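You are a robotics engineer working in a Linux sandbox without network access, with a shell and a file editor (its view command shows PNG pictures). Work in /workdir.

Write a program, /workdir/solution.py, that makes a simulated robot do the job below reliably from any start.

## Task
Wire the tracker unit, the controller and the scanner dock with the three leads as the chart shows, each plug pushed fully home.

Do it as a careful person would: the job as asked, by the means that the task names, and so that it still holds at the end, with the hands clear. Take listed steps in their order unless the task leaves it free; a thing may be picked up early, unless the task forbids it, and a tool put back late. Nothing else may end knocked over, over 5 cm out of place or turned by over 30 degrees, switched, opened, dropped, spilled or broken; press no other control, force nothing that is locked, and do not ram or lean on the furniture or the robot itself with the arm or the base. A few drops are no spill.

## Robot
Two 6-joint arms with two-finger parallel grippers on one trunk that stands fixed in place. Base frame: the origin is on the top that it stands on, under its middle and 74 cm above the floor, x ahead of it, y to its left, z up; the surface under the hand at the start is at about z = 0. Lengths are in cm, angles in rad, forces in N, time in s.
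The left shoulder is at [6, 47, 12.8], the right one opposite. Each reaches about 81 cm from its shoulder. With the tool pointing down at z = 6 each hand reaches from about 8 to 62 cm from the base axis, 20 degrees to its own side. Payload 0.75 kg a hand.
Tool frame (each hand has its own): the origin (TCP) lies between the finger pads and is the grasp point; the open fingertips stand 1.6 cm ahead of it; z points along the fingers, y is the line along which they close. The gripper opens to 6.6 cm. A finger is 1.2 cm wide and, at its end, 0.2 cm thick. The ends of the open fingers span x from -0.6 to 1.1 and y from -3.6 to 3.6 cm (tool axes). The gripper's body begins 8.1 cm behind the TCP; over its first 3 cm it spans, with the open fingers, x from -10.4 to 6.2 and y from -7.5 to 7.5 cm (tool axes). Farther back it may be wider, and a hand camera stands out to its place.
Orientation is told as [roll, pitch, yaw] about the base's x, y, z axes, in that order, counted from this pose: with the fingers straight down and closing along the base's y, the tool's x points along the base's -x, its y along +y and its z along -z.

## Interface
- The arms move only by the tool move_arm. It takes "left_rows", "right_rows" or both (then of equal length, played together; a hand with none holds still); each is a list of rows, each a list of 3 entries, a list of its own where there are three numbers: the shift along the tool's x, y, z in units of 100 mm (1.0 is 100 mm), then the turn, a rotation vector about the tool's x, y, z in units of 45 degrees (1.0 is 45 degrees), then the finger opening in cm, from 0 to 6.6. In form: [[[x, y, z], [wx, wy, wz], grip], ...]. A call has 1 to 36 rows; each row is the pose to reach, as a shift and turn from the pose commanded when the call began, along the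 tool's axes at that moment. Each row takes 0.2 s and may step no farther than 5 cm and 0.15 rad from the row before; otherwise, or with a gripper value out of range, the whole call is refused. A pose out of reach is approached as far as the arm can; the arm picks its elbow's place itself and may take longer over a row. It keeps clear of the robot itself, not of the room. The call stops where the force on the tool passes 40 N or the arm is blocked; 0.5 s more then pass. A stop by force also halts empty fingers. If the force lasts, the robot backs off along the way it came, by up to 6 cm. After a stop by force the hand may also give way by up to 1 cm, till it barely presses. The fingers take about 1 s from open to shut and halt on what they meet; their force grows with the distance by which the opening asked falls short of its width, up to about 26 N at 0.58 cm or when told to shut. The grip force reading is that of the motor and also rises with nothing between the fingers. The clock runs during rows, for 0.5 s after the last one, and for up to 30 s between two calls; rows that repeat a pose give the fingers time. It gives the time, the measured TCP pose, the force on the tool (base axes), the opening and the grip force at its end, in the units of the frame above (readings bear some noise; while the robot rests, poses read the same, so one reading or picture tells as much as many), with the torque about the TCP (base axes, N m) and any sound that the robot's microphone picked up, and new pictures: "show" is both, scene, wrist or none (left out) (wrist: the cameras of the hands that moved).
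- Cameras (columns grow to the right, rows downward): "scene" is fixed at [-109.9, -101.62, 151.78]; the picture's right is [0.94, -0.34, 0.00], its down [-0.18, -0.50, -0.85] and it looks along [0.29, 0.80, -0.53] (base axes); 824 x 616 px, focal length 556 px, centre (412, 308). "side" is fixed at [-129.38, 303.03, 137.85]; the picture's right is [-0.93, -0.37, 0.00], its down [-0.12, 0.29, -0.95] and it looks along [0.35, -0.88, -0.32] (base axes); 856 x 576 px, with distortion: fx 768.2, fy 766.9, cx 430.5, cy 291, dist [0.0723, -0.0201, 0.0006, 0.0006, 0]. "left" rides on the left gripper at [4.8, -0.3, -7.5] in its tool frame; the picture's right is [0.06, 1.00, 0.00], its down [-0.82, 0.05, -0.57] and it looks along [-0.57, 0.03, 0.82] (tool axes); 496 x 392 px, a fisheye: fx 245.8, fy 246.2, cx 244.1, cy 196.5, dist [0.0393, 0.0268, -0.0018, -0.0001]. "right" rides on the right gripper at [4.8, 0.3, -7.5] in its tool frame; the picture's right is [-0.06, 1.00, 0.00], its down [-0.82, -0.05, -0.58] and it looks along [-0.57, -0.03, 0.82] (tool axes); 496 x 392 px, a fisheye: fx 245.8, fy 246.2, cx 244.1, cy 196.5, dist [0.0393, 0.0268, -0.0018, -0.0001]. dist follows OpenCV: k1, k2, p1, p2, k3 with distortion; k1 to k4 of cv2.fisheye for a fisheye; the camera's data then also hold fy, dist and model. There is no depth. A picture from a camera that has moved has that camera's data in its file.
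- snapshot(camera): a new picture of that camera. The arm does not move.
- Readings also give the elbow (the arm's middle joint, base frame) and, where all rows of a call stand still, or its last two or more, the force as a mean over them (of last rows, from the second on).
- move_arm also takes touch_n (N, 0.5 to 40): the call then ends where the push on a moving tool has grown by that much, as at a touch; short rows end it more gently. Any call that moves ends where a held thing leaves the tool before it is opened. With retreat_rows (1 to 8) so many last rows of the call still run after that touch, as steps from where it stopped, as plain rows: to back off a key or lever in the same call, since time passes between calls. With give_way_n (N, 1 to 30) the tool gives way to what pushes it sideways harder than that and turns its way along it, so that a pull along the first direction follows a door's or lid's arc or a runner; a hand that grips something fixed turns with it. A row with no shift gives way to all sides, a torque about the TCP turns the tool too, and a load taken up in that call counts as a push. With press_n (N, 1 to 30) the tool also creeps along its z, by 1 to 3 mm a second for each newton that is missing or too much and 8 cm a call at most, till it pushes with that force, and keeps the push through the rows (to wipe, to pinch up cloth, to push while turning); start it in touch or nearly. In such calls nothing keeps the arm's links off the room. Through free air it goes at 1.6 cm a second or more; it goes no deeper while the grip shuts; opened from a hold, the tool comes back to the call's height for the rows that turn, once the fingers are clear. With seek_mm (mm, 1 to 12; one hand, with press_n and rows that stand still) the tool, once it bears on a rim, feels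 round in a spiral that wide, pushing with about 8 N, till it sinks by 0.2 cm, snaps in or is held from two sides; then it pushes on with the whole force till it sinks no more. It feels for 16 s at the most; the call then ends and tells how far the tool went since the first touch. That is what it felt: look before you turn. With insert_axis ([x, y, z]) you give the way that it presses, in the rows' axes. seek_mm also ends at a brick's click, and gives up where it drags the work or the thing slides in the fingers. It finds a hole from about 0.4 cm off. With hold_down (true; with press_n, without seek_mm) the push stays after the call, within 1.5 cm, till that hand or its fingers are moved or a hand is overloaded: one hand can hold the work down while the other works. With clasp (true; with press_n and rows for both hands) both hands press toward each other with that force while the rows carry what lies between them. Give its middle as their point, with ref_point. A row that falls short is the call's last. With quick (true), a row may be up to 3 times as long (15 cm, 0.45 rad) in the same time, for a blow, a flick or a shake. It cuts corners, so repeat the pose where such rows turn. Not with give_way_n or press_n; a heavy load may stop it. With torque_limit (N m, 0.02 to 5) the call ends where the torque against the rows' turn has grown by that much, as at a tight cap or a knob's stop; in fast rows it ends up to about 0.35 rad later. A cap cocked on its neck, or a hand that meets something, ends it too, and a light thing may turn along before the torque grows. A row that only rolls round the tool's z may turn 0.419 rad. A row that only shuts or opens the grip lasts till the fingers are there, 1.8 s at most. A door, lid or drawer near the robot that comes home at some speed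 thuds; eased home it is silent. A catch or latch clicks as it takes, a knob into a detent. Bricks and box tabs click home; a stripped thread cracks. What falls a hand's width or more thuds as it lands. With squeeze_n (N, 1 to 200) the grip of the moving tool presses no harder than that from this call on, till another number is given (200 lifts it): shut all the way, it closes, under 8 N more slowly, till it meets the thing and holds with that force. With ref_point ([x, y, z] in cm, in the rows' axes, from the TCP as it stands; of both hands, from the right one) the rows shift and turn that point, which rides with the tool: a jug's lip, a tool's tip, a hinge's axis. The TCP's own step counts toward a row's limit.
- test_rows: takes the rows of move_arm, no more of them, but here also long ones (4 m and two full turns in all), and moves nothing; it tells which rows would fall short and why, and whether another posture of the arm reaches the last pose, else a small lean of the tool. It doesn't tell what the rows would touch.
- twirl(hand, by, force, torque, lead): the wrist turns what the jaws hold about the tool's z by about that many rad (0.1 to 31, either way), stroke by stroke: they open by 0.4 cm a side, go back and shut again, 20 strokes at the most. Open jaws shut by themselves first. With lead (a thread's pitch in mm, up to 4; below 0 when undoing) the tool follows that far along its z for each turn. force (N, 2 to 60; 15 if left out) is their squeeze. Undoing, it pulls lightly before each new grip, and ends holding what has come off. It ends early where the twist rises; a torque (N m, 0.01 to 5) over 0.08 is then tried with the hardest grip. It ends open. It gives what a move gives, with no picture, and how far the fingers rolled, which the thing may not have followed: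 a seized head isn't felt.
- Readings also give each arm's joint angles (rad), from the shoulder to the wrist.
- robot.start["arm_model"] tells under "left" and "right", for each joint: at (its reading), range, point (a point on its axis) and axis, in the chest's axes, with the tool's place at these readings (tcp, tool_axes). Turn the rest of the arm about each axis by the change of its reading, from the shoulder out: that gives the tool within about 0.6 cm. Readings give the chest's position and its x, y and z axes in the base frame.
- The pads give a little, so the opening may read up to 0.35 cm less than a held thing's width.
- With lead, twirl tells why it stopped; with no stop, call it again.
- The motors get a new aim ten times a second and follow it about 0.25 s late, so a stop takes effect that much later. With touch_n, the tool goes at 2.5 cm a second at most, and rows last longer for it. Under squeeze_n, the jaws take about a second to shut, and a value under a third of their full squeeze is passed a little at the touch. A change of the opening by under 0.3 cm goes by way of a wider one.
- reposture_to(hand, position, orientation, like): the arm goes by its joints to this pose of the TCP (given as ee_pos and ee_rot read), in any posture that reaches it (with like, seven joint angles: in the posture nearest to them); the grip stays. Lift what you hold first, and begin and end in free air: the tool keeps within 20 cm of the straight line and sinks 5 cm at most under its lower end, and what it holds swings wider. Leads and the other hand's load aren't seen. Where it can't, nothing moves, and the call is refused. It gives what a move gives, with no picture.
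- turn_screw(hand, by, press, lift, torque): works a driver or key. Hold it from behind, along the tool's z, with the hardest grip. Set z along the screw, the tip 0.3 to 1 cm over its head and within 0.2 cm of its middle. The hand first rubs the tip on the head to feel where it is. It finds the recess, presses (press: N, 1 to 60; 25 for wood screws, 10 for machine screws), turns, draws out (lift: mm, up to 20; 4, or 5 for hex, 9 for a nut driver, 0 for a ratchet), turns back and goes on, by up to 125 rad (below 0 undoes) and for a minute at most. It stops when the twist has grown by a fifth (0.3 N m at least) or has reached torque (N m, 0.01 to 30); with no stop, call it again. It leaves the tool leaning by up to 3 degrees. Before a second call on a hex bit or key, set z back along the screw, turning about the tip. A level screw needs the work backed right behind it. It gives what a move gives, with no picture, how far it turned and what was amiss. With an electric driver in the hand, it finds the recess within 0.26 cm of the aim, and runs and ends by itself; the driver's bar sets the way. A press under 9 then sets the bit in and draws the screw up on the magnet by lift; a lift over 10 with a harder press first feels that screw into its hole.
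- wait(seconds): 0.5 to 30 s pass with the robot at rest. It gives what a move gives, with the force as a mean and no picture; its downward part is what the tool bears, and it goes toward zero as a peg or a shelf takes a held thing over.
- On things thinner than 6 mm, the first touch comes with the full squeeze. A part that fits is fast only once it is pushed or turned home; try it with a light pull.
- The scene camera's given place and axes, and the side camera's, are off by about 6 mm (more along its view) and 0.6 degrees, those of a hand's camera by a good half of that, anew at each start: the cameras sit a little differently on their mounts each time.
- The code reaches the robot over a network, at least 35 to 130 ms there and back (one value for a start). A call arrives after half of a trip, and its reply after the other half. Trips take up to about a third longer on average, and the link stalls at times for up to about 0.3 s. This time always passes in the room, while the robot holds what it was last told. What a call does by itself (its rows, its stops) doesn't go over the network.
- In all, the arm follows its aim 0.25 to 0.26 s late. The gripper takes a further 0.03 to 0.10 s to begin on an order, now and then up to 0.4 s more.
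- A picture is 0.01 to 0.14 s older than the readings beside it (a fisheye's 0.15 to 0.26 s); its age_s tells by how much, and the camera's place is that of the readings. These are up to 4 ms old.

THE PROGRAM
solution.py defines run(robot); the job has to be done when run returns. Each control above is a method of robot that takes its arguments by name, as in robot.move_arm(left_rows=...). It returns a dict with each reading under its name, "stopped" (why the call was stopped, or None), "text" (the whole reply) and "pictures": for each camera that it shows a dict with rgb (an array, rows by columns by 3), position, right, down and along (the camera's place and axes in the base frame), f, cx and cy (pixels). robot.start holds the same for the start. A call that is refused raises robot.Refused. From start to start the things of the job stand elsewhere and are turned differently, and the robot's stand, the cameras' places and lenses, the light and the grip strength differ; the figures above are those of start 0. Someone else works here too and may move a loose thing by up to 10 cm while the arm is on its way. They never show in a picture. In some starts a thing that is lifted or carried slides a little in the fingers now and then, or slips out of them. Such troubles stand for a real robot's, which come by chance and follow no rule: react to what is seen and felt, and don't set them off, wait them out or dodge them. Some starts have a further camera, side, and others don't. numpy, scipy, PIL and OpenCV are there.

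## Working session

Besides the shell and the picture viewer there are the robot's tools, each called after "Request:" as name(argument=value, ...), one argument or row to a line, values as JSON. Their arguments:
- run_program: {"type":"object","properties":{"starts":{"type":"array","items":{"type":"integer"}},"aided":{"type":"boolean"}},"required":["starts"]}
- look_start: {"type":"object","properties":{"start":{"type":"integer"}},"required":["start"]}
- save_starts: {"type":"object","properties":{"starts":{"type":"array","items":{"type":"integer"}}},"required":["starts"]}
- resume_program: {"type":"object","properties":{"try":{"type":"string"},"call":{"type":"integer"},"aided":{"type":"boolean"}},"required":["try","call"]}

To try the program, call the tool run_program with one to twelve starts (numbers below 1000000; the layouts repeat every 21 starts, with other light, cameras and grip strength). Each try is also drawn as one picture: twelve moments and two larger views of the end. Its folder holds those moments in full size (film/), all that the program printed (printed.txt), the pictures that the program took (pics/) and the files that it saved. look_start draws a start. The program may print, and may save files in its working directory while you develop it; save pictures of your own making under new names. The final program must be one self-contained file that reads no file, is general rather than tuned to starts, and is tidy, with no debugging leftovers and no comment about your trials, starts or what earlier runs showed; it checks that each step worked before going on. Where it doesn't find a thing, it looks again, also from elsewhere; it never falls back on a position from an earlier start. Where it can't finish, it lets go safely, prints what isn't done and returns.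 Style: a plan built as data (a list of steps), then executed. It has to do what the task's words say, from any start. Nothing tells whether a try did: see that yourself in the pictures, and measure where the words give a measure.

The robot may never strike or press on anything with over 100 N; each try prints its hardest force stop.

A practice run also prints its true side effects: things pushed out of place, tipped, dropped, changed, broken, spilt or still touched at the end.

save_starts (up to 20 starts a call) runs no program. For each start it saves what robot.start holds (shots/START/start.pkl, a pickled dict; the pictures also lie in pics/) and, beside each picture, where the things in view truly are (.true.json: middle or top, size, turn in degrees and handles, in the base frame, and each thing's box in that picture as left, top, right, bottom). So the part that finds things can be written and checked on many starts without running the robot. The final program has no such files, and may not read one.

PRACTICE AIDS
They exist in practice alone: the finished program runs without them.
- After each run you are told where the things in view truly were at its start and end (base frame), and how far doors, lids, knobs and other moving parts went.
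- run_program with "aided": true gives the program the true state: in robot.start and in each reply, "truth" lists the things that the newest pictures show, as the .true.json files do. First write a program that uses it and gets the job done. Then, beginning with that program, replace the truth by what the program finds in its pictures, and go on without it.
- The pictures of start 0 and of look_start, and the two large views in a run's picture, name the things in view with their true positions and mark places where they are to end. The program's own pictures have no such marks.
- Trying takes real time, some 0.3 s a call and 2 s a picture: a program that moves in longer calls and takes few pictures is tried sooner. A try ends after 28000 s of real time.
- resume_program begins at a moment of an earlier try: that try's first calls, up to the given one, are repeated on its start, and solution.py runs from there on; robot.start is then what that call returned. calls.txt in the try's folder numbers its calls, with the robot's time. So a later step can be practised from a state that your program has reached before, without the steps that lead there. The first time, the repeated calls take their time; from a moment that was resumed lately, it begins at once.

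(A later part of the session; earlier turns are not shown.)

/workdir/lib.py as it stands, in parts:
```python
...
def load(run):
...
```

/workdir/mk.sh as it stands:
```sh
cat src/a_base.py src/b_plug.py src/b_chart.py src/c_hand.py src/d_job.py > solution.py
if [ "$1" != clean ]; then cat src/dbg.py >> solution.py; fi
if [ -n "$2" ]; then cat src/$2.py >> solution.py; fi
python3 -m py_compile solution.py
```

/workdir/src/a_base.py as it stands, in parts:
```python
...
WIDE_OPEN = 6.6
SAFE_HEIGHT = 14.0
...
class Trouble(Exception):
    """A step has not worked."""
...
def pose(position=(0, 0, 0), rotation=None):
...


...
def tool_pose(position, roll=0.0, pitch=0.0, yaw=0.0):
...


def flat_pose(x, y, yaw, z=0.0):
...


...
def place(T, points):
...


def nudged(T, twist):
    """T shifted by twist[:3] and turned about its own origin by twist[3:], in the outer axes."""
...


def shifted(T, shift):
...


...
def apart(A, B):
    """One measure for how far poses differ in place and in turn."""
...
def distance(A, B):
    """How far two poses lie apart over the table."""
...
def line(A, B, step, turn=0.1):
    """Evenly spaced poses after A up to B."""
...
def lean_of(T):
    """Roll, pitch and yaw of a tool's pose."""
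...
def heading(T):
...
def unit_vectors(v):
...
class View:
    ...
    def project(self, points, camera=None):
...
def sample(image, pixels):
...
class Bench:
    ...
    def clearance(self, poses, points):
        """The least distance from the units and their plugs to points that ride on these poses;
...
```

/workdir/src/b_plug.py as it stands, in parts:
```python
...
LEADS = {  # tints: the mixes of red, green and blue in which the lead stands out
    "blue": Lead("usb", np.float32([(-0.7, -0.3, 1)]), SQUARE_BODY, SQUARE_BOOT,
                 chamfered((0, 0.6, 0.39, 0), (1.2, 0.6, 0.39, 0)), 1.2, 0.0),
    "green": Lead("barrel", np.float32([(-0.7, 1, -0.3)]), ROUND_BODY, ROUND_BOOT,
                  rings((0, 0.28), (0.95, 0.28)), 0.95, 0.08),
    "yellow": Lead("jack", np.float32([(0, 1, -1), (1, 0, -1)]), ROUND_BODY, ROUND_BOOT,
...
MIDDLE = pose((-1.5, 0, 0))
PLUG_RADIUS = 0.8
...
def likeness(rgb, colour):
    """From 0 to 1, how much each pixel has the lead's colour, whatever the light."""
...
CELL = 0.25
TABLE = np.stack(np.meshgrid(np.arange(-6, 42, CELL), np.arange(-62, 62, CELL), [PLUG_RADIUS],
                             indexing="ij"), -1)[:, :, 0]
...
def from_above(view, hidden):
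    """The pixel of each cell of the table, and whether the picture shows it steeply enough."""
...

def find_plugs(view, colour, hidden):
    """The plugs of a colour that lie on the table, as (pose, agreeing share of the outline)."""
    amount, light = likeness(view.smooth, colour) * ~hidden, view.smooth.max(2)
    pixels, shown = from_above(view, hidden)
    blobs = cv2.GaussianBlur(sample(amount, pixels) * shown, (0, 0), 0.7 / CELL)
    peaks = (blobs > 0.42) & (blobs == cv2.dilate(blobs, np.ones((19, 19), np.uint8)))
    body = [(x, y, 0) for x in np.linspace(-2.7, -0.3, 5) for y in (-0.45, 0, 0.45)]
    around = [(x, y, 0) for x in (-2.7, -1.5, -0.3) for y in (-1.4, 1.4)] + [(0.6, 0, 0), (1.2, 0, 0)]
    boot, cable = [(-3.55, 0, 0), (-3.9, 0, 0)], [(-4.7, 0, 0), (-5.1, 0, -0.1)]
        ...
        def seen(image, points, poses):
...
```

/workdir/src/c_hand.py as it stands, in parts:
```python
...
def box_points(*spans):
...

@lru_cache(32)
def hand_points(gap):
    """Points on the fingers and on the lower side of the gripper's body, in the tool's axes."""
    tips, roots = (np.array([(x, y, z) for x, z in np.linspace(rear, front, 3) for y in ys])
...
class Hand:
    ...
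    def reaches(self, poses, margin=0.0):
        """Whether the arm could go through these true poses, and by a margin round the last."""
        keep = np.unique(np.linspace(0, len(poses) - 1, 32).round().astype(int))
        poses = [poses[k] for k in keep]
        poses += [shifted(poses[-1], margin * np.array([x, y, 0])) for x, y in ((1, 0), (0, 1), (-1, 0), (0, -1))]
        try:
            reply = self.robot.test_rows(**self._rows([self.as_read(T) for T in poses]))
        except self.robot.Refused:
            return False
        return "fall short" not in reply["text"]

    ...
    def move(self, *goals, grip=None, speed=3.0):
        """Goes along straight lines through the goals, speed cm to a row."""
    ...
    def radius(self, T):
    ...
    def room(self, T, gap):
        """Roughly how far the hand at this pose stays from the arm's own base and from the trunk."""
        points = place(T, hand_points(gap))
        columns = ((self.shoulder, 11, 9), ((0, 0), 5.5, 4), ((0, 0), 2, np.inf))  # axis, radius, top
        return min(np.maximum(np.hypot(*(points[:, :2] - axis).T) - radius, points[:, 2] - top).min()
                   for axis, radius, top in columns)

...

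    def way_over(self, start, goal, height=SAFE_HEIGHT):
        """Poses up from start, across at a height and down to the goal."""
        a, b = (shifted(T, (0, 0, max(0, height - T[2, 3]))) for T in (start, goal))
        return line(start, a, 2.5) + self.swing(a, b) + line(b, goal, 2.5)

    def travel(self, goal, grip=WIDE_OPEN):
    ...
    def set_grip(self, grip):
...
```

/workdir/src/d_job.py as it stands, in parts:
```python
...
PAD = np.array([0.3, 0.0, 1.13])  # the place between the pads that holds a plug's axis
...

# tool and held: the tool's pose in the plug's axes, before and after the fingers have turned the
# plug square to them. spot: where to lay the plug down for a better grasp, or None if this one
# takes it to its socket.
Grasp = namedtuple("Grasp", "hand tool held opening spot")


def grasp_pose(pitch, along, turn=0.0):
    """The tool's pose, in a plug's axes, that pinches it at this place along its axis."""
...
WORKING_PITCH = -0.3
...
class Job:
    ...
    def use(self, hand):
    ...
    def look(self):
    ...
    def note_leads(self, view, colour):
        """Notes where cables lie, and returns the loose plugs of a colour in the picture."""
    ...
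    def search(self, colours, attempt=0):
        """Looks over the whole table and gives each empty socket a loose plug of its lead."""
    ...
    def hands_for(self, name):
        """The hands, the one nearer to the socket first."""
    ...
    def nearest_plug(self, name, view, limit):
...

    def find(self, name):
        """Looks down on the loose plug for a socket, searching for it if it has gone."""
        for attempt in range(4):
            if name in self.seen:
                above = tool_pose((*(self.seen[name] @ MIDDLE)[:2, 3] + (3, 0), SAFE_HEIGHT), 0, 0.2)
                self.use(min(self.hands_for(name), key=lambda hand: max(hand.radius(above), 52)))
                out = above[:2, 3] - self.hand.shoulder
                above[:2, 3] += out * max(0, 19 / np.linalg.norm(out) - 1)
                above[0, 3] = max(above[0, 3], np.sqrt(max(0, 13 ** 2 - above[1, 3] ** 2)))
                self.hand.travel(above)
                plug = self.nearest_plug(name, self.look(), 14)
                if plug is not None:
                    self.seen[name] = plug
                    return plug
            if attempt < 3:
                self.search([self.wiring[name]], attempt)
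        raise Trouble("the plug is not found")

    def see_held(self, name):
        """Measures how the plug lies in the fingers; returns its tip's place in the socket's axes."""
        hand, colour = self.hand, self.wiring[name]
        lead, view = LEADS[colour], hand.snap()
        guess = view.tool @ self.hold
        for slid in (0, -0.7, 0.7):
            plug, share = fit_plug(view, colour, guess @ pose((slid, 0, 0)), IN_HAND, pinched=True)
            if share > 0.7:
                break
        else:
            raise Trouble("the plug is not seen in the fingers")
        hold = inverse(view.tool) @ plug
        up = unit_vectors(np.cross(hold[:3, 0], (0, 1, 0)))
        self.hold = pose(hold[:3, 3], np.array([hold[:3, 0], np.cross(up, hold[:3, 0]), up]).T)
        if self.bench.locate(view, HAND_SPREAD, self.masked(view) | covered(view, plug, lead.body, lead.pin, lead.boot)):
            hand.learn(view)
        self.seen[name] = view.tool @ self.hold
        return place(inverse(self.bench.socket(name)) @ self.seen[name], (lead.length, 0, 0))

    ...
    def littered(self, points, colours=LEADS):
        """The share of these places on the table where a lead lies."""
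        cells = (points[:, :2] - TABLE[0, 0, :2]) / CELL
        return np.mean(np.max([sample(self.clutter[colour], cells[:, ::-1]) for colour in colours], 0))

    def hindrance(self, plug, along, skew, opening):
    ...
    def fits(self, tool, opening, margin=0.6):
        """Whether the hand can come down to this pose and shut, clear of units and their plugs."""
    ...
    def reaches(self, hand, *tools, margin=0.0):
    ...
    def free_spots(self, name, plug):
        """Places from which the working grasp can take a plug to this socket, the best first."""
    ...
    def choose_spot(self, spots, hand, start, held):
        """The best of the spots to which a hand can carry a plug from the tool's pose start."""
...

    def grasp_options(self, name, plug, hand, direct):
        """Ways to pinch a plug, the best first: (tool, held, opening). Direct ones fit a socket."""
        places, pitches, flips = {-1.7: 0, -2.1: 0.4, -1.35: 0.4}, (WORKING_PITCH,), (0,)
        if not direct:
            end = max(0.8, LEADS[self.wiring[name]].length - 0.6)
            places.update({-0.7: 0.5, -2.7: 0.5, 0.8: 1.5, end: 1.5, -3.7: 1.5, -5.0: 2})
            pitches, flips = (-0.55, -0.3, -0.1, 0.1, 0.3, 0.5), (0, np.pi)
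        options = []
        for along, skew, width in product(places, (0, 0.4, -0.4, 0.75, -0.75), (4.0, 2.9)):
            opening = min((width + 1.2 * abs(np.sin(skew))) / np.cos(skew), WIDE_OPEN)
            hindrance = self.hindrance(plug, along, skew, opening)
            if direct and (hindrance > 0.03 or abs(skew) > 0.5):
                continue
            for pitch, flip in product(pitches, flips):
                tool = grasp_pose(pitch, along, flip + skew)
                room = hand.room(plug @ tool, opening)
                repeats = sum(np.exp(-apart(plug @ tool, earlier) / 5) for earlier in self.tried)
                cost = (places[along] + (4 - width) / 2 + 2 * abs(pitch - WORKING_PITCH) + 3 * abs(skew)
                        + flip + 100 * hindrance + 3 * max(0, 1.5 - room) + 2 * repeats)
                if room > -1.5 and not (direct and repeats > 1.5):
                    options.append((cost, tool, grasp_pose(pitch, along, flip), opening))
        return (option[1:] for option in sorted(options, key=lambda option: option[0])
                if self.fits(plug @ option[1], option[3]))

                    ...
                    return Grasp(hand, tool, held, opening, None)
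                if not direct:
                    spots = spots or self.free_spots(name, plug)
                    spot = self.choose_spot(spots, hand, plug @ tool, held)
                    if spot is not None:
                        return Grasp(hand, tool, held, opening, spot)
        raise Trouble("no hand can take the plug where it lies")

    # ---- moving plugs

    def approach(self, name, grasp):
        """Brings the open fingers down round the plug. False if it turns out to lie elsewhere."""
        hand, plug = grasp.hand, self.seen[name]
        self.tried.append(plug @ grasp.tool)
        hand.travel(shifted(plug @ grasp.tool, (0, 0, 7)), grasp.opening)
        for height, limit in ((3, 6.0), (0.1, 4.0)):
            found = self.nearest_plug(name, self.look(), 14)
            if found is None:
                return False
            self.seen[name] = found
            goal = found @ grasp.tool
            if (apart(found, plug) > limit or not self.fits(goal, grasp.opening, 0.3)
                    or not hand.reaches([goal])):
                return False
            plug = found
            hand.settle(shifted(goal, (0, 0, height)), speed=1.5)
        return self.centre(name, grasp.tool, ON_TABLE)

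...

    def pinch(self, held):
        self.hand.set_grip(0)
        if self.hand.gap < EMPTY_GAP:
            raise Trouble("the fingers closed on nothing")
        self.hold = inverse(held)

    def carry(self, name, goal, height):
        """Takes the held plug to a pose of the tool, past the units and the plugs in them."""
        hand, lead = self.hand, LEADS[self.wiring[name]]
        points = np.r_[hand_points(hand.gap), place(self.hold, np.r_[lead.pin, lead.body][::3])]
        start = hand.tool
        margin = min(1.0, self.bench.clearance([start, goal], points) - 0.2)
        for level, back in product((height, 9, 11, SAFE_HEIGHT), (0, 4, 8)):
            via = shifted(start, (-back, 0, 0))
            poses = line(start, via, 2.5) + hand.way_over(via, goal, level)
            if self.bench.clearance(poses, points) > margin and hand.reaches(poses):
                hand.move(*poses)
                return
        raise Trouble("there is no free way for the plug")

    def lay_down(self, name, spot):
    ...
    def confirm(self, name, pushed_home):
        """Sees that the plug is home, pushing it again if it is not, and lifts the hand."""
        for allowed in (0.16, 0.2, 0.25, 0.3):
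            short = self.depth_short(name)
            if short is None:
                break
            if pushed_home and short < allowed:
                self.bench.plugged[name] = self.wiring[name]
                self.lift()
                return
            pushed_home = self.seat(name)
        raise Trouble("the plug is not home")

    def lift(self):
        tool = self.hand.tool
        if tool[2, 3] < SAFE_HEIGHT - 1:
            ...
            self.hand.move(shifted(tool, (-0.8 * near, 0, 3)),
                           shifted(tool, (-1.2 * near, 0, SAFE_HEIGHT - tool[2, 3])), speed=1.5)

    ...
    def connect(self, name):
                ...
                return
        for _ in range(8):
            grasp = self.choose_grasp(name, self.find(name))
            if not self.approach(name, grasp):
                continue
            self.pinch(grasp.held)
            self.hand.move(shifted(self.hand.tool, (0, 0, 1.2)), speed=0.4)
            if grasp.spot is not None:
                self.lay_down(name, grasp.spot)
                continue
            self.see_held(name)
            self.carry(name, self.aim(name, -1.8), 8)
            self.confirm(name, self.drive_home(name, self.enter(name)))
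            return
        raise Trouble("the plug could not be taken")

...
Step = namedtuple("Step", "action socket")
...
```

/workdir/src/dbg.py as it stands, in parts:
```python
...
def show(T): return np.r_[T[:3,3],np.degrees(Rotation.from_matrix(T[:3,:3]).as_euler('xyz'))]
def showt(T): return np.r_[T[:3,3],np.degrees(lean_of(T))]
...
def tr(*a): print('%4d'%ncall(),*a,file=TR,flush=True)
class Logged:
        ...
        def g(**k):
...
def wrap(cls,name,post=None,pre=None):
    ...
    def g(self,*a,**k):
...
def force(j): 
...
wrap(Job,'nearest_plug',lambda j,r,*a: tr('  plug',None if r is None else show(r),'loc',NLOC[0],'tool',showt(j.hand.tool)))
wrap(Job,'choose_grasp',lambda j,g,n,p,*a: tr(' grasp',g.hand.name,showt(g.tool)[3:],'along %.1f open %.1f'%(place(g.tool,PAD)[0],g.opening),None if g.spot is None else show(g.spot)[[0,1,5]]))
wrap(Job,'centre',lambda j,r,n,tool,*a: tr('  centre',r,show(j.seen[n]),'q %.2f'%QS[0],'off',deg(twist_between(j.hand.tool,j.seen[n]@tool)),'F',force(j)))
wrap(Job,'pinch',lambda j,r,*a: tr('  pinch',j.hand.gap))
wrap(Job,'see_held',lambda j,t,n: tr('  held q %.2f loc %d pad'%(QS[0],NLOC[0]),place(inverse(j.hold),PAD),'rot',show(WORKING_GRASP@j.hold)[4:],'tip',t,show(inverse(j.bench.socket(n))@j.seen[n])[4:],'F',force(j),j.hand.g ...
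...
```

```bash
cd /workdir; python3 - <<'E'
def rep(a,b):
    global s
    assert s.count(a)==1,(s.count(a),a)
    s=s.replace(a,b)
s=open('src/c_hand.py').read()
rep("""        keep = np.unique(np.linspace(0, len(poses) - 1, 32).round().astype(int))
        poses = [poses[k] for k in keep]
        poses += [shifted(poses[-1], margin * np.array([x, y, 0])) for x, y in ((1, 0), (0, 1), (-1, 0), (0, -1))]
""","""        keep = np.unique(np.linspace(0, len(poses) - 1, 36 - len(ROUND_ABOUT)).round().astype(int))
        poses = [poses[k] for k in keep] + [nudged(poses[-1], margin * way) for way in ROUND_ABOUT]
""")
rep("""

@lru_cache(32)""","""ROUND_ABOUT = np.r_[np.eye(6)[:2], -np.eye(6)[:3], [(0, 0, 0, 0, 0, 0.2), (0, 0, 0, 0, 0, -0.2)]]
HAND_LENGTH, ARM_LENGTH = 20.0, 58.5  # from the TCP to the wrist, and from there to the shoulder


@lru_cache(32)""")
rep("""        columns = ((self.shoulder, 11, 9), ((0, 0), 5.5, 4), ((0, 0), 2, np.inf))  # axis, radius, top""",
"""        columns = ((self.shoulder, 11, 8.7), ((0, 0), 6, 4), ((0, 0), 2.5, np.inf))  # axis, radius, top""")
rep("""    def way_over(self, start, goal, height=SAFE_HEIGHT):
        \"\"\"Poses up from start, across at a height and down to the goal.\"\"\"
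        a, b = (shifted(T, (0, 0, max(0, height - T[2, 3]))) for T in (start, goal))
""","""    def raised(self, T, height):
        \"\"\"A pose lifted to a height, and drawn in if the arm is too short for it there.\"\"\"
        T = shifted(T, (0, 0, max(0, height - T[2, 3])))
        wrist = place(T, (0, 0, -HAND_LENGTH)) - (*self.shoulder, self.chest[2])
        share = np.sqrt(ARM_LENGTH ** 2 - wrist[2] ** 2) / np.hypot(*wrist[:2])
        return shifted(T, wrist * (1, 1, 0) * min(0, share - 1))

    def way_over(self, start, goal, height=SAFE_HEIGHT):
        \"\"\"Poses up from start, across at a height and down to the goal.\"\"\"
        a, b = self.raised(start, height), self.raised(goal, height)
""")
open('src/c_hand.py','w').write(s)

s=open('src/b_plug.py').read()
rep('''def find_plugs(view''','''def on_table(image, points):
    """The values of a map of the table at these places."""
    return sample(image, (points[..., 1::-1] - TABLE[0, 0, 1::-1]) / CELL)


def follow_cable(image, plug):
    """Poses along a plug's cable, a centimetre apart, as far as a map of its colour shows it."""
    image, turns = cv2.GaussianBlur(image, (0, 0), 0.3 / CELL), np.linspace(-0.6, 0.6, 25)
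    ahead = np.linspace((-0.5, 0, 0), (-3, 0, 0), 6)
    poses = [flat_pose(*place(plug, (-4, 0, 0))[:2], heading(plug), PLUG_RADIUS)]
    while len(poses) < 30:
        ways = [poses[-1] @ flat_pose(0, 0, turn) for turn in turns]
        scores = on_table(image, np.array([place(way, ahead) for way in ways])).mean(1)
        if scores.max() < 0.08:
            break
        poses.append(ways[np.argmax(scores * (1 - turns ** 2))] @ pose((-1, 0, 0)))
    return poses


def find_plugs(view''')
rep("np.arange(-6, 42, CELL)","np.arange(-10, 42, CELL)")
open('src/b_plug.py','w').write(s)

s=open('src/d_job.py').read()
rep('''# tool and held: the tool's pose in the plug's axes, before and after the fingers have turned the
# plug square to them. spot: where to lay the plug down for a better grasp, or None if this one
# takes it to its socket.
Grasp = namedtuple("Grasp", "hand tool held opening spot")
''','''# frame: the pose of the plug or piece of cable to be pinched. tool and held: the tool's pose in
# that frame, before and after the fingers have turned the thing square to them. spot: where to
# lay it down, or None if the grasp takes a plug to its socket.
Grasp = namedtuple("Grasp", "hand frame tool held opening spot", defaults=[None])
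''')
a=s.index("    def find(self, name):"); b=s.index("    def see_held")
s=s[:a]+'''    def look_down(self, target, yaw=0.0):
        """Looks at a place on the table from as nearly above it as the robot's body allows."""
        above = flat_pose(*target[:2, 3], yaw) @ tool_pose((3, 0, SAFE_HEIGHT), 0, 0.2)
        out = above[:2, 3] - self.hand.shoulder
        above[:2, 3] += out * max(0, 19 / np.linalg.norm(out) - 1)
        above[0, 3] = max(above[0, 3], np.sqrt(max(0, 13 ** 2 - above[1, 3] ** 2)))
        self.hand.travel(self.hand.raised(above, SAFE_HEIGHT))
        return self.look()

    def find(self, name):
        """Looks down on the loose plug for a socket, searching for it if it has gone."""
        for attempt in range(4):
            if name in self.seen:
                middle = self.seen[name] @ MIDDLE
                self.use(min(self.hands_for(name), key=lambda hand: max(hand.radius(middle), 51)))
                plug = self.nearest_plug(name, self.look_down(middle), 14)
                if plug is not None:
                    self.seen[name] = plug
                    return plug
            if attempt < 3:
                self.search([self.wiring[name]], attempt)
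        raise Trouble("the plug is not found")

'''+s[b:]
rep('''        cells = (points[:, :2] - TABLE[0, 0, :2]) / CELL
        return np.mean(np.max([sample(self.clutter[colour], cells[:, ::-1]) for colour in colours], 0))
''','''        return np.mean(np.max([on_table(self.clutter[colour], points) for colour in colours], 0))
''')
a=s.index("    def grasp_options"); b=s.index("    # ---- moving plugs")
s=s[:a]+'''    def grasp_options(self, hand, sites, direct):
        """Ways to pinch at one of the sites (frame, place along it, cost), the best first.
        Direct ones leave the hand turned as a socket needs it."""
        pitches = (WORKING_PITCH,) if direct else (-0.55, -0.3, -0.1, 0.1, 0.3, 0.5)
        options = []
        for (frame, along, site_cost), skew, width in product(sites, (0, 0.4, -0.4, 0.75, -0.75), (4.0, 2.9)):
            opening = min((width + 1.2 * abs(np.sin(skew))) / np.cos(skew), WIDE_OPEN)
            hindrance = self.hindrance(frame, along, skew, opening)
            if direct and (hindrance > 0.03 or abs(skew) > 0.5):
                continue
            for pitch, flip in product(pitches, (0,) if direct else (0, np.pi)):
                tool = grasp_pose(pitch, along, flip + skew)
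                room, turn = hand.room(frame @ tool, opening), abs(lean_of(frame @ tool)[2])
                repeats = sum(np.exp(-apart(frame @ tool, earlier) / 5) for earlier in self.tried)
                cost = (site_cost + (4 - width) / 2 + 2 * abs(pitch - WORKING_PITCH) + 3 * abs(skew)
                        + turn + 100 * hindrance + 3 * max(0, 1.5 - room) + 2 * repeats)
                if room > -1 and not (direct and repeats > 1.5):
                    options.append((cost, Grasp(hand, frame, tool, grasp_pose(pitch, along, flip), opening)))
        return (grasp for _, grasp in sorted(options, key=lambda option: option[0])
                if self.fits(grasp.frame @ grasp.tool, grasp.opening))

    def within_reach(self, options, margin):
        """Those of the best options that the arm reaches with this margin."""
        for grasp in islice(options, 50):
            hand, start = grasp.hand, grasp.frame @ grasp.tool
            self.use(hand)
            if abs(hand.grip - grasp.opening) > 0.4 and hand.room(start, WIDE_OPEN) < 3.5:
                hand.set_grip(grasp.opening)  # the reach is reckoned with the fingers as they stand
            if self.reaches(hand, start, margin=margin):
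                yield grasp

    def choose_grasp(self, name, margin):
        """The best way to take a plug: straight to its socket, or else to a better place."""
        plug, socket, spots = self.seen[name], self.bench.socket(name), None
        hands = sorted(self.hands, key=lambda hand: hand is not self.hand)
        working = {-1.7: 0, -2.1: 0.4, -1.35: 0.4}
        other = {-0.7: 0.5, -2.7: 0.5, 0.8: 1.5, max(0.8, LEADS[self.wiring[name]].length - 0.6): 1.5, -3.7: 1.5}
        for direct, hand in product((True, False), hands):
            if hand.radius(plug) > 59 or direct and hand.radius(socket) > 57:
                continue
            sites = [(plug, *site) for site in (working if direct else {**working, **other}).items()]
            for grasp in self.within_reach(self.grasp_options(hand, sites, direct), margin):
                if direct and self.reaches(hand, plug @ grasp.tool, socket @ grasp.held):
                    return grasp
                if not direct:
                    spots = spots or self.free_spots(name, plug)
                    spot = self.choose_spot(spots, hand, plug @ grasp.tool, grasp.held)
                    if spot is not None:
                        return grasp._replace(spot=spot)
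        return None

    def choose_tow(self, name):
        """The best way to pinch a plug's cable and draw the plug into the open."""
        hand, plug, colour = self.hand, self.seen[name], self.wiring[name]
        target = follow_cable(self.clutter[colour], plug)[:8][-1]
        self.note_leads(self.look_down(target, np.arctan2(*(target[:2, 3] - hand.shoulder)[::-1])), colour)
        cable = follow_cable(self.clutter[colour], plug)
        sites = [(frame, 0, 0.2 * k) for k, frame in enumerate(cable)
                 if k > 1 and self.littered(place(frame, [(-1, 0, 0), (0, 0, 0), (1, 0, 0)]), [colour]) > 0.5]
        spots = [spot[:3, 3] for spot in self.free_spots(name, plug) if distance(spot, plug) > 7]
        for grasp in self.within_reach(self.grasp_options(hand, sites, False), 1.2):
            slack = 4 + np.argmin([distance(grasp.frame, frame) for frame in cable])
            ends = [pose(spot + slack * unit_vectors((spot - plug[:3, 3]) * (1, 1, 0)), grasp.frame[:3, :3])
                    for spot in spots]
            end = self.choose_spot(ends, hand, grasp.frame @ grasp.tool, grasp.held)
            if end is not None:
                return grasp._replace(spot=end)
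        return None

'''+s[b:]
rep('''        hand, plug = grasp.hand, self.seen[name]
        self.tried''','''        hand, plug = grasp.hand, grasp.frame
        self.tried''')
rep("or not hand.reaches([goal])):","or not hand.reaches([goal], 0.2)):")
rep('''    def pinch(self, held):''','''    def tow(self, name, grasp):
        """Pinches a plug's cable, with the fingertips on the table, and draws the plug along."""
        hand, frame, plug, colour = grasp.hand, grasp.frame, self.seen[name], self.wiring[name]
        self.tried.append(frame @ grasp.tool)
        hand.travel(shifted(frame @ grasp.tool, (0, 0, 4)), grasp.opening)
        self.note_leads(self.look(), colour)
        offsets = np.linspace(-1.5, 1.5, 31)
        amounts = [self.littered(place(frame, box_points((-1, 1), (y - 0.2, y + 0.2), (0, 0))), [colour])
                   for y in offsets]
        goal = frame @ pose((0, offsets[np.argmax(amounts)], 0)) @ grasp.tool
        for height in np.arange(0.8, -1.5, -0.2):
            hand.move(shifted(goal, (0, 0, height)), speed=1.0)
            if hand.rests_on_something:
                break
        hand.move(shifted(goal, (0, 0, height + 0.3)))
        self.pinch(grasp.held)
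        self.lay_down(name, grasp.spot)
        self.seen[name] = shifted(plug, 7 * unit_vectors(grasp.spot[:3, 3] - plug[:3, 3]))

    def pinch(self, held):''')
rep('''        margin = min(1.0, self.bench.clearance([start, goal], points) - 0.2)
''','''        margin = min(1.0, self.bench.clearance([start, goal], points) - 0.2)
        room = min(1.5, hand.room(start, hand.gap), hand.room(goal, hand.gap)) - 0.5
''')
rep('''            if self.bench.clearance(poses, points) > margin and hand.reaches(poses):
''','''            if (self.bench.clearance(poses, points) > margin
                    and all(hand.room(T, hand.gap) > room for T in poses) and hand.reaches(poses)):
''')
rep('''                           shifted(tool, (-1.2 * near, 0, SAFE_HEIGHT - tool[2, 3])), speed=1.5)''',
'''                           self.hand.raised(shifted(tool, (-1.2 * near, 0, 3)), SAFE_HEIGHT), speed=1.5)''')
rep('''            grasp = self.choose_grasp(name, self.find(name))
            if not self.approach(name, grasp):
                continue
''','''            self.find(name)
            grasp = self.choose_grasp(name, 0.8)
            tow = None if grasp else self.choose_tow(name)
            if tow:
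                self.tow(name, tow)
                continue
            grasp = grasp or self.choose_grasp(name, 0.2)
            if grasp is None:
                raise Trouble("no hand can take the plug where it lies")
            if not self.approach(name, grasp):
                continue
''')
rep("for allowed in (0.16, 0.2, 0.25, 0.3):","for allowed in (0.125, 0.17, 0.22, 0.3):")
open('src/d_job.py','w').write(s)
s=open('src/dbg.py').read()
rep("""wrap(Job,'choose_grasp',lambda j,g,n,p,*a: tr(' grasp',g.hand.name,showt(g.tool)[3:],'along %.1f open %.1f'%(place(g.tool,PAD)[0],g.opening),None if g.spot is None else show(g.spot)[[0,1,5]]))""",
"""def trg(j,g,n,*a):
    if g is None: tr(' grasp none',a)
    else: tr(' grasp' if a else ' TOW',a,g.hand.name,showt(g.frame@g.tool),'along %.1f open %.1f room %.1f'%(place(g.tool,PAD)[0],g.opening,g.hand.room(g.frame@g.tool,g.opening)),None if g.spot is None else show(g.spot)[[0,1,5]])
wrap(Job,'choose_grasp',trg); wrap(Job,'choose_tow',trg)""")
rep("tr('  pinch',j.hand.gap)","tr('  pinch',j.hand.gap,showt(j.hand.tool),force(j))")
open('src/dbg.py','w').write(s)
E
sh mk.sh; cat > /tmp/t.py <<'E'
import sys; sys.path.insert(0,'/workdir')
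from lib import *
ims=[]
for run,k in (('020_start17',190),('020_start17',179),('020_start12',284),('020_start4',37)):
    L,V,b=load(run); k=min(V,key=lambda q:abs(q-k)); v=V[k]; col='green' if run.endswith('t4') else 'yellow'
    px,shown=from_above(v,v.hidden); m=np.zeros(TABLE.shape[:2]); m[shown]=sample(likeness(v.smooth,col),px[shown])
    im=v.rgb[...,::-1].copy()
    for T,q in find_plugs(v,col,v.hidden):
        c=follow_cable(m,T); print(len(c),[show(x)[[0,1,5]].round(1) for x in c[::4]])
        for x in c: cv2.circle(im,tuple(np.round(v.project(x[:3,3])).astype(int)),1,(0,0,255),-1)
    ims.append(im[::-1,::-1])
cv2.imwrite('/tmp/a.png',np.vstack([np.hstack(ims[:2]),np.hstack(ims[2:])]))
E
python3 /tmp/t.py
```

```text
20 [array([ 9.9, 35.7,  5. ]), array([ 6. , 35.1, 13.6]), array([ 2.3, 33.5, 27.9]), array([-0.7, 30.9, 48. ]), array([-2.3, 27.3, 76.6])]
4 [array([ 9.9, 35.9,  5. ])]
2 [array([ 11.4, -37.2,  -1.6])]
3 [array([ 2.8,  7. , 14.7])]
13 [array([  8.7, -15.5,  13.3]), array([  4.7, -15.1, -12.5]), array([  1.3, -13. , -41.1]), array([ -1.3, -10. , -49.7])]
```

View /tmp/a.png

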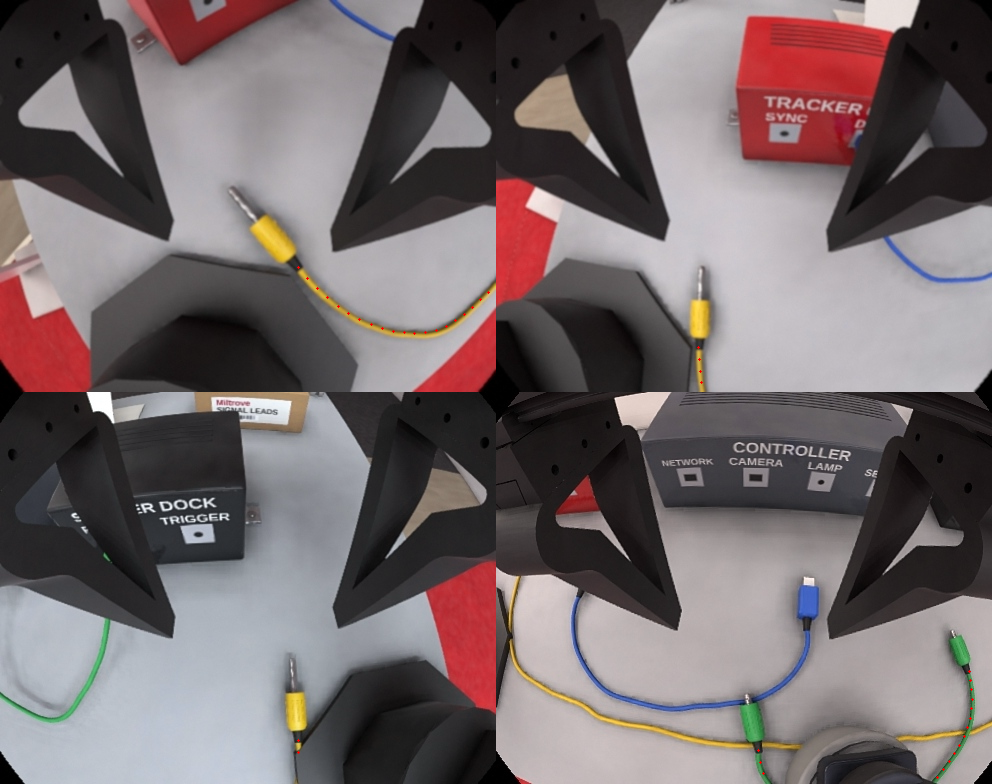

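```bash
cd /workdir; python3 - <<'E'
def rep(a,b):
    global s
    assert s.count(a)==1,(s.count(a),a)
    s=s.replace(a,b)
s=open('src/b_plug.py').read()
a=s.index("def follow_cable"); b=s.index("def find_plugs")
s=s[:a]+'''def follow_cable(image, plug):
    """Poses along a plug's cable, a centimetre apart, as far as a map of its colour shows it.
    Hidden stretches are crossed in a straight line."""
    image, turns = cv2.GaussianBlur(image, (0, 0), 0.3 / CELL), np.linspace(-0.6, 0.6, 25)
    poses, gap = [flat_pose(*place(plug, (-4, 0, 0))[:2], heading(plug), PLUG_RADIUS)], 0
    while len(poses) < 30 and gap < 14:
        ways = [poses[-1] @ flat_pose(0, 0, turn) for turn in turns]
        ahead = np.linspace((-0.5 - gap, 0, 0), (-3 - gap, 0, 0), 6)
        scores = on_table(image, np.array([place(way, ahead) for way in ways])).mean(1)
        if scores.max() < 0.12:
            gap += 1
            continue
        way = ways[np.argmax(scores * (1 - turns ** 2))]
        poses, gap = poses + [way @ pose((-1 - k, 0, 0)) for k in range(gap + 1)], 0
    return poses


'''+s[b:]
open('src/b_plug.py','w').write(s)
s=open('src/d_job.py').read()
rep("target = follow_cable(self.clutter[colour], plug)[:8][-1]","target = plug @ pose((-11, 0, 0))")
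open('src/d_job.py','w').write(s)
E
sh mk.sh; cat > src/exp10.py <<'E'

_cg=Job.choose_grasp
TOWED=set()
def cg(j,name,margin):
    if j.wiring[name]=='yellow' and name not in TOWED:
        TOWED.add(name); return None
    return _cg(j,name,margin)
Job.choose_grasp=cg
def make_plan(job): return [Step('connect',n) for n in ('SYNC','TRIGGER')]
E
sh mk.sh dbg exp10
```

```text
(no output)
```

Request:
run_program(
  starts=[17,12,2,20],
  aided=true,
)

```text
start 17: the program ran to its end; ended at 313 s after 190 calls; force stops 0; side effects: none; picture: runs/022_start17/film.png
truly, at the start (base frame, cm): blue lead middle [12.3, 12.6, 0.3]; blue plug middle [23.1, 22.6, 0.8], turned -102.0 degrees; blue plug middle [18.2, -0.9, 0.8], turned -102.0 degrees; green lead middle [7.5, -19.5, 0.3]; green plug middle [16.9, -8.9, 0.8], turned -96.0 degrees; green plug middle [14.5, -31.8, 0.8], turned -96.0 degrees; yellow lead middle [1.0, -1.8, 0.3]; yellow plug middle [13.8, 36.3, 0.8], turned -86.0 degrees; yellow plug middle [19.2, -37.5, 0.8], turned -86.0 degrees; lead carton middle [59.0, -47.0, 3.5], turned -96.0 degrees
truly, at the end (base frame, cm): blue lead middle [12.1, 11.6, 0.3]; blue plug middle [23.3, 22.2, 0.8], turned -91.0 degrees; blue plug middle [18.2, -1.0, 0.8], turned -96.0 degrees; green lead middle [7.4, -19.4, 0.3]; green plug middle [16.9, -8.9, 0.8], turned -96.0 degrees; green plug middle [14.5, -31.7, 0.8], turned -96.0 degrees; yellow lead middle [9.1, -3.8, 1.9]; yellow plug middle [27.9, 30.0, 5.0], turned 90.0 degrees; yellow plug middle [27.9, -40.0, 5.0], turned 90.0 degrees; lead carton middle [59.0, -47.0, 3.5], turned -96.0 degrees
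not connected: DATA, CAMERA, SENSOR, POWER

start 12: the program ran to its end; ended at 366 s after 213 calls; force stops 0; side effects: none; picture: runs/022_start12/film.png
truly, at the start (base frame, cm): blue lead middle [9.3, 24.6, 0.3]; blue plug middle [22.6, 31.0, 0.8], turned -119.0 degrees; blue plug middle [11.0, 10.0, 0.8], turned -119.0 degrees; green lead middle [8.9, -8.6, 0.3]; green plug middle [18.4, 1.9, 0.8], turned -96.0 degrees; green plug middle [15.8, -21.0, 0.8], turned -96.0 degrees; yellow lead middle [0.5, 0.3, 0.3]; yellow plug middle [17.3, 36.7, 0.8], turned -92.0 degrees; yellow plug middle [14.8, -37.3, 0.8], turned -92.0 degrees; wiring chart middle [56.8, 4.7, 13.3], turned -89.0 degrees; lead carton middle [59.0, -37.0, 3.5], turned -96.0 degrees
truly, at the end (base frame, cm): blue lead middle [9.4, 24.7, 0.3]; blue plug middle [22.6, 31.0, 0.8], turned -119.0 degrees; blue plug middle [11.0, 10.0, 0.8], turned -119.0 degrees; green lead middle [8.8, -8.6, 0.3]; green plug middle [18.4, 1.9, 0.8], turned -96.0 degrees; green plug middle [15.9, -20.9, 0.8], turned -95.0 degrees; yellow lead middle [9.2, 4.3, 1.8]; yellow plug middle [27.9, 40.0, 5.0], turned -89.0 degrees; yellow plug middle [27.9, -30.0, 5.0], turned 90.0 degrees; lead carton middle [59.0, -37.0, 3.5], turned -96.0 degrees
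connect SYNC: the fingers closed on nothing
not connected: DATA, CAMERA, SENSOR, POWER

start 2: the program ran to its end; ended at 439 s after 296 calls; force stops 0; side effects: none; picture: runs/022_start2/film.png
truly, at the start (base frame, cm): blue lead middle [7.3, 8.1, 0.3]; blue plug middle [12.7, 21.8, 0.8], turned -76.0 degrees; blue plug middle [18.4, -1.5, 0.8], turned -76.0 degrees; green lead middle [9.3, -27.1, 0.3]; green plug middle [13.8, -13.7, 0.8], turned -73.0 degrees; green plug middle [20.6, -35.7, 0.8], turned -73.0 degrees; yellow lead middle [3.3, -4.7, 0.3]; yellow plug middle [18.6, 32.4, 0.8], turned -90.0 degrees; yellow plug middle [19.2, -41.6, 0.8], turned -89.0 degrees; lead carton middle [59.0, -47.0, 3.5], turned -96.0 degrees
truly, at the end (base frame, cm): blue lead middle [7.3, 8.0, 0.3]; blue plug middle [12.7, 21.8, 0.8], turned -75.0 degrees; blue plug middle [18.4, -1.5, 0.8], turned -76.0 degrees; green lead middle [11.6, -24.3, 0.3]; green plug middle [13.5, -13.7, 0.8], turned -78.0 degrees; green plug middle [22.9, -23.4, 0.8], turned -23.0 degrees; yellow lead middle [9.9, -3.3, 1.7]; yellow plug middle [27.9, 30.0, 5.0], turned -90.0 degrees; yellow plug middle [27.9, -40.0, 5.0], turned 88.0 degrees; lead carton middle [59.0, -47.0, 3.5], turned -96.0 degrees
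not connected: DATA, CAMERA, SENSOR, POWER

start 20: the program ran to its end; ended at 370 s after 232 calls; force stops 1, the hardest at 47 N; side effects: yellow lead is still touched; picture: runs/022_start20/film.png
truly, at the start (base frame, cm): blue lead middle [6.2, 24.8, 0.3]; blue plug middle [19.3, 31.4, 0.8], turned -118.0 degrees; blue plug middle [8.1, 10.2, 0.8], turned -118.0 degrees; green lead middle [2.2, -6.5, 0.3]; green plug middle [12.3, 3.4, 0.8], turned -100.0 degrees; green plug middle [8.4, -19.3, 0.8], turned -100.0 degrees; yellow lead middle [15.5, 16.0, 0.5]; yellow plug middle [25.3, 51.9, 0.8], turned -95.0 degrees; yellow plug middle [18.9, -21.9, 0.8], turned -95.0 degrees; wiring chart middle [59.0, 9.5, 13.3], turned -96.0 degrees
truly, at the end (base frame, cm): blue lead middle [6.2, 24.8, 0.3]; blue plug middle [19.3, 31.4, 0.8], turned -118.0 degrees; blue plug middle [8.1, 10.2, 0.8], turned -118.0 degrees; green lead middle [2.1, -6.5, 0.3]; green plug middle [12.3, 3.4, 0.8], turned -100.0 degrees; green plug middle [8.2, -19.6, 0.8], turned -103.0 degrees; yellow lead middle [19.7, 9.0, 1.6]; yellow plug middle [27.9, 40.0, 5.0], turned 90.0 degrees; yellow plug middle [27.9, -30.0, 5.0], turned -90.0 degrees; lead carton middle [59.0, -37.0, 3.5], turned -96.0 degrees
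connect SYNC: stopped in row 28 (left hand): the force on the tool passed its limit at 47 N (the readings are from after the stop); the commanded pose is now the measured one
not connected: DATA, CAMERA, SENSOR, POWER
```

```bash
cd /workdir; ls; ls runs; wc -l src/*.py; cat mk.sh tr.sh
```

```text
__pycache__
ba.py
ba2.py
lib.py
mk.sh
mont.py
old
pics
plugs.py
runs
shape.py
shape2.py
sheet.py
shots
solution.py
src
start0
t1.py
t10.py
t11.py
t12.py
t13.py
t2.py
t3.py
t4.py
t5.py
t6.py
t7.py
t8.py
t9.py
tr.sh
vis.py
002_start1
003_start1
003_start4
004_start1
005_start1
006_start1
007_start5
008_start5
009_start5
010_start5
011_start5
012_start5
013_start0
013_start10
013_start11
013_start12
013_start15
013_start16
013_start18
013_start2
013_start3
013_start6
013_start7
013_start9
014_start5
014_start7
015_start5
016_start11
016_start12
016_start5
016_start7
017_start12
018_start12
019_start0
019_start1
019_start10
019_start12
019_start2
019_start3
019_start4
019_start6
019_start8
019_start9
020_start11
020_start12
020_start13
020_start14
020_start17
020_start19
020_start2
020_start20
020_start3
020_start4
021_start17
022_start12
022_start17
022_start2
022_start20
  479 src/a_base.py
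   59 src/b_chart.py
  168 src/b_plug.py
  217 src/c_hand.py
  629 src/d_job.py
   75 src/dbg.py
   49 src/exp1.py
    9 src/exp10.py
   24 src/exp2.py
   33 src/exp3.py
   58 src/exp4.py
   67 src/exp5.py
   30 src/exp6.py
   25 src/exp7.py
   17 src/exp8.py
   24 src/exp9.py
 1963 total
cat src/a_base.py src/b_plug.py src/b_chart.py src/c_hand.py src/d_job.py > solution.py
if [ "$1" != clean ]; then cat src/dbg.py >> solution.py; fi
if [ -n "$2" ]; then cat src/$2.py >> solution.py; fi
python3 -m py_compile solution.py
# sh tr.sh run [pattern of section]  : brief trace, or the full section for a socket
if [ -z "$2" ]; then grep -v "push\|held q\|  plug \|centre True" runs/$1/trace.txt | cut -c1-170; else awk -v p="$2" '/=====/{on=index($0,p)} on' runs/$1/trace.txt | cut -c1-190; fi
```

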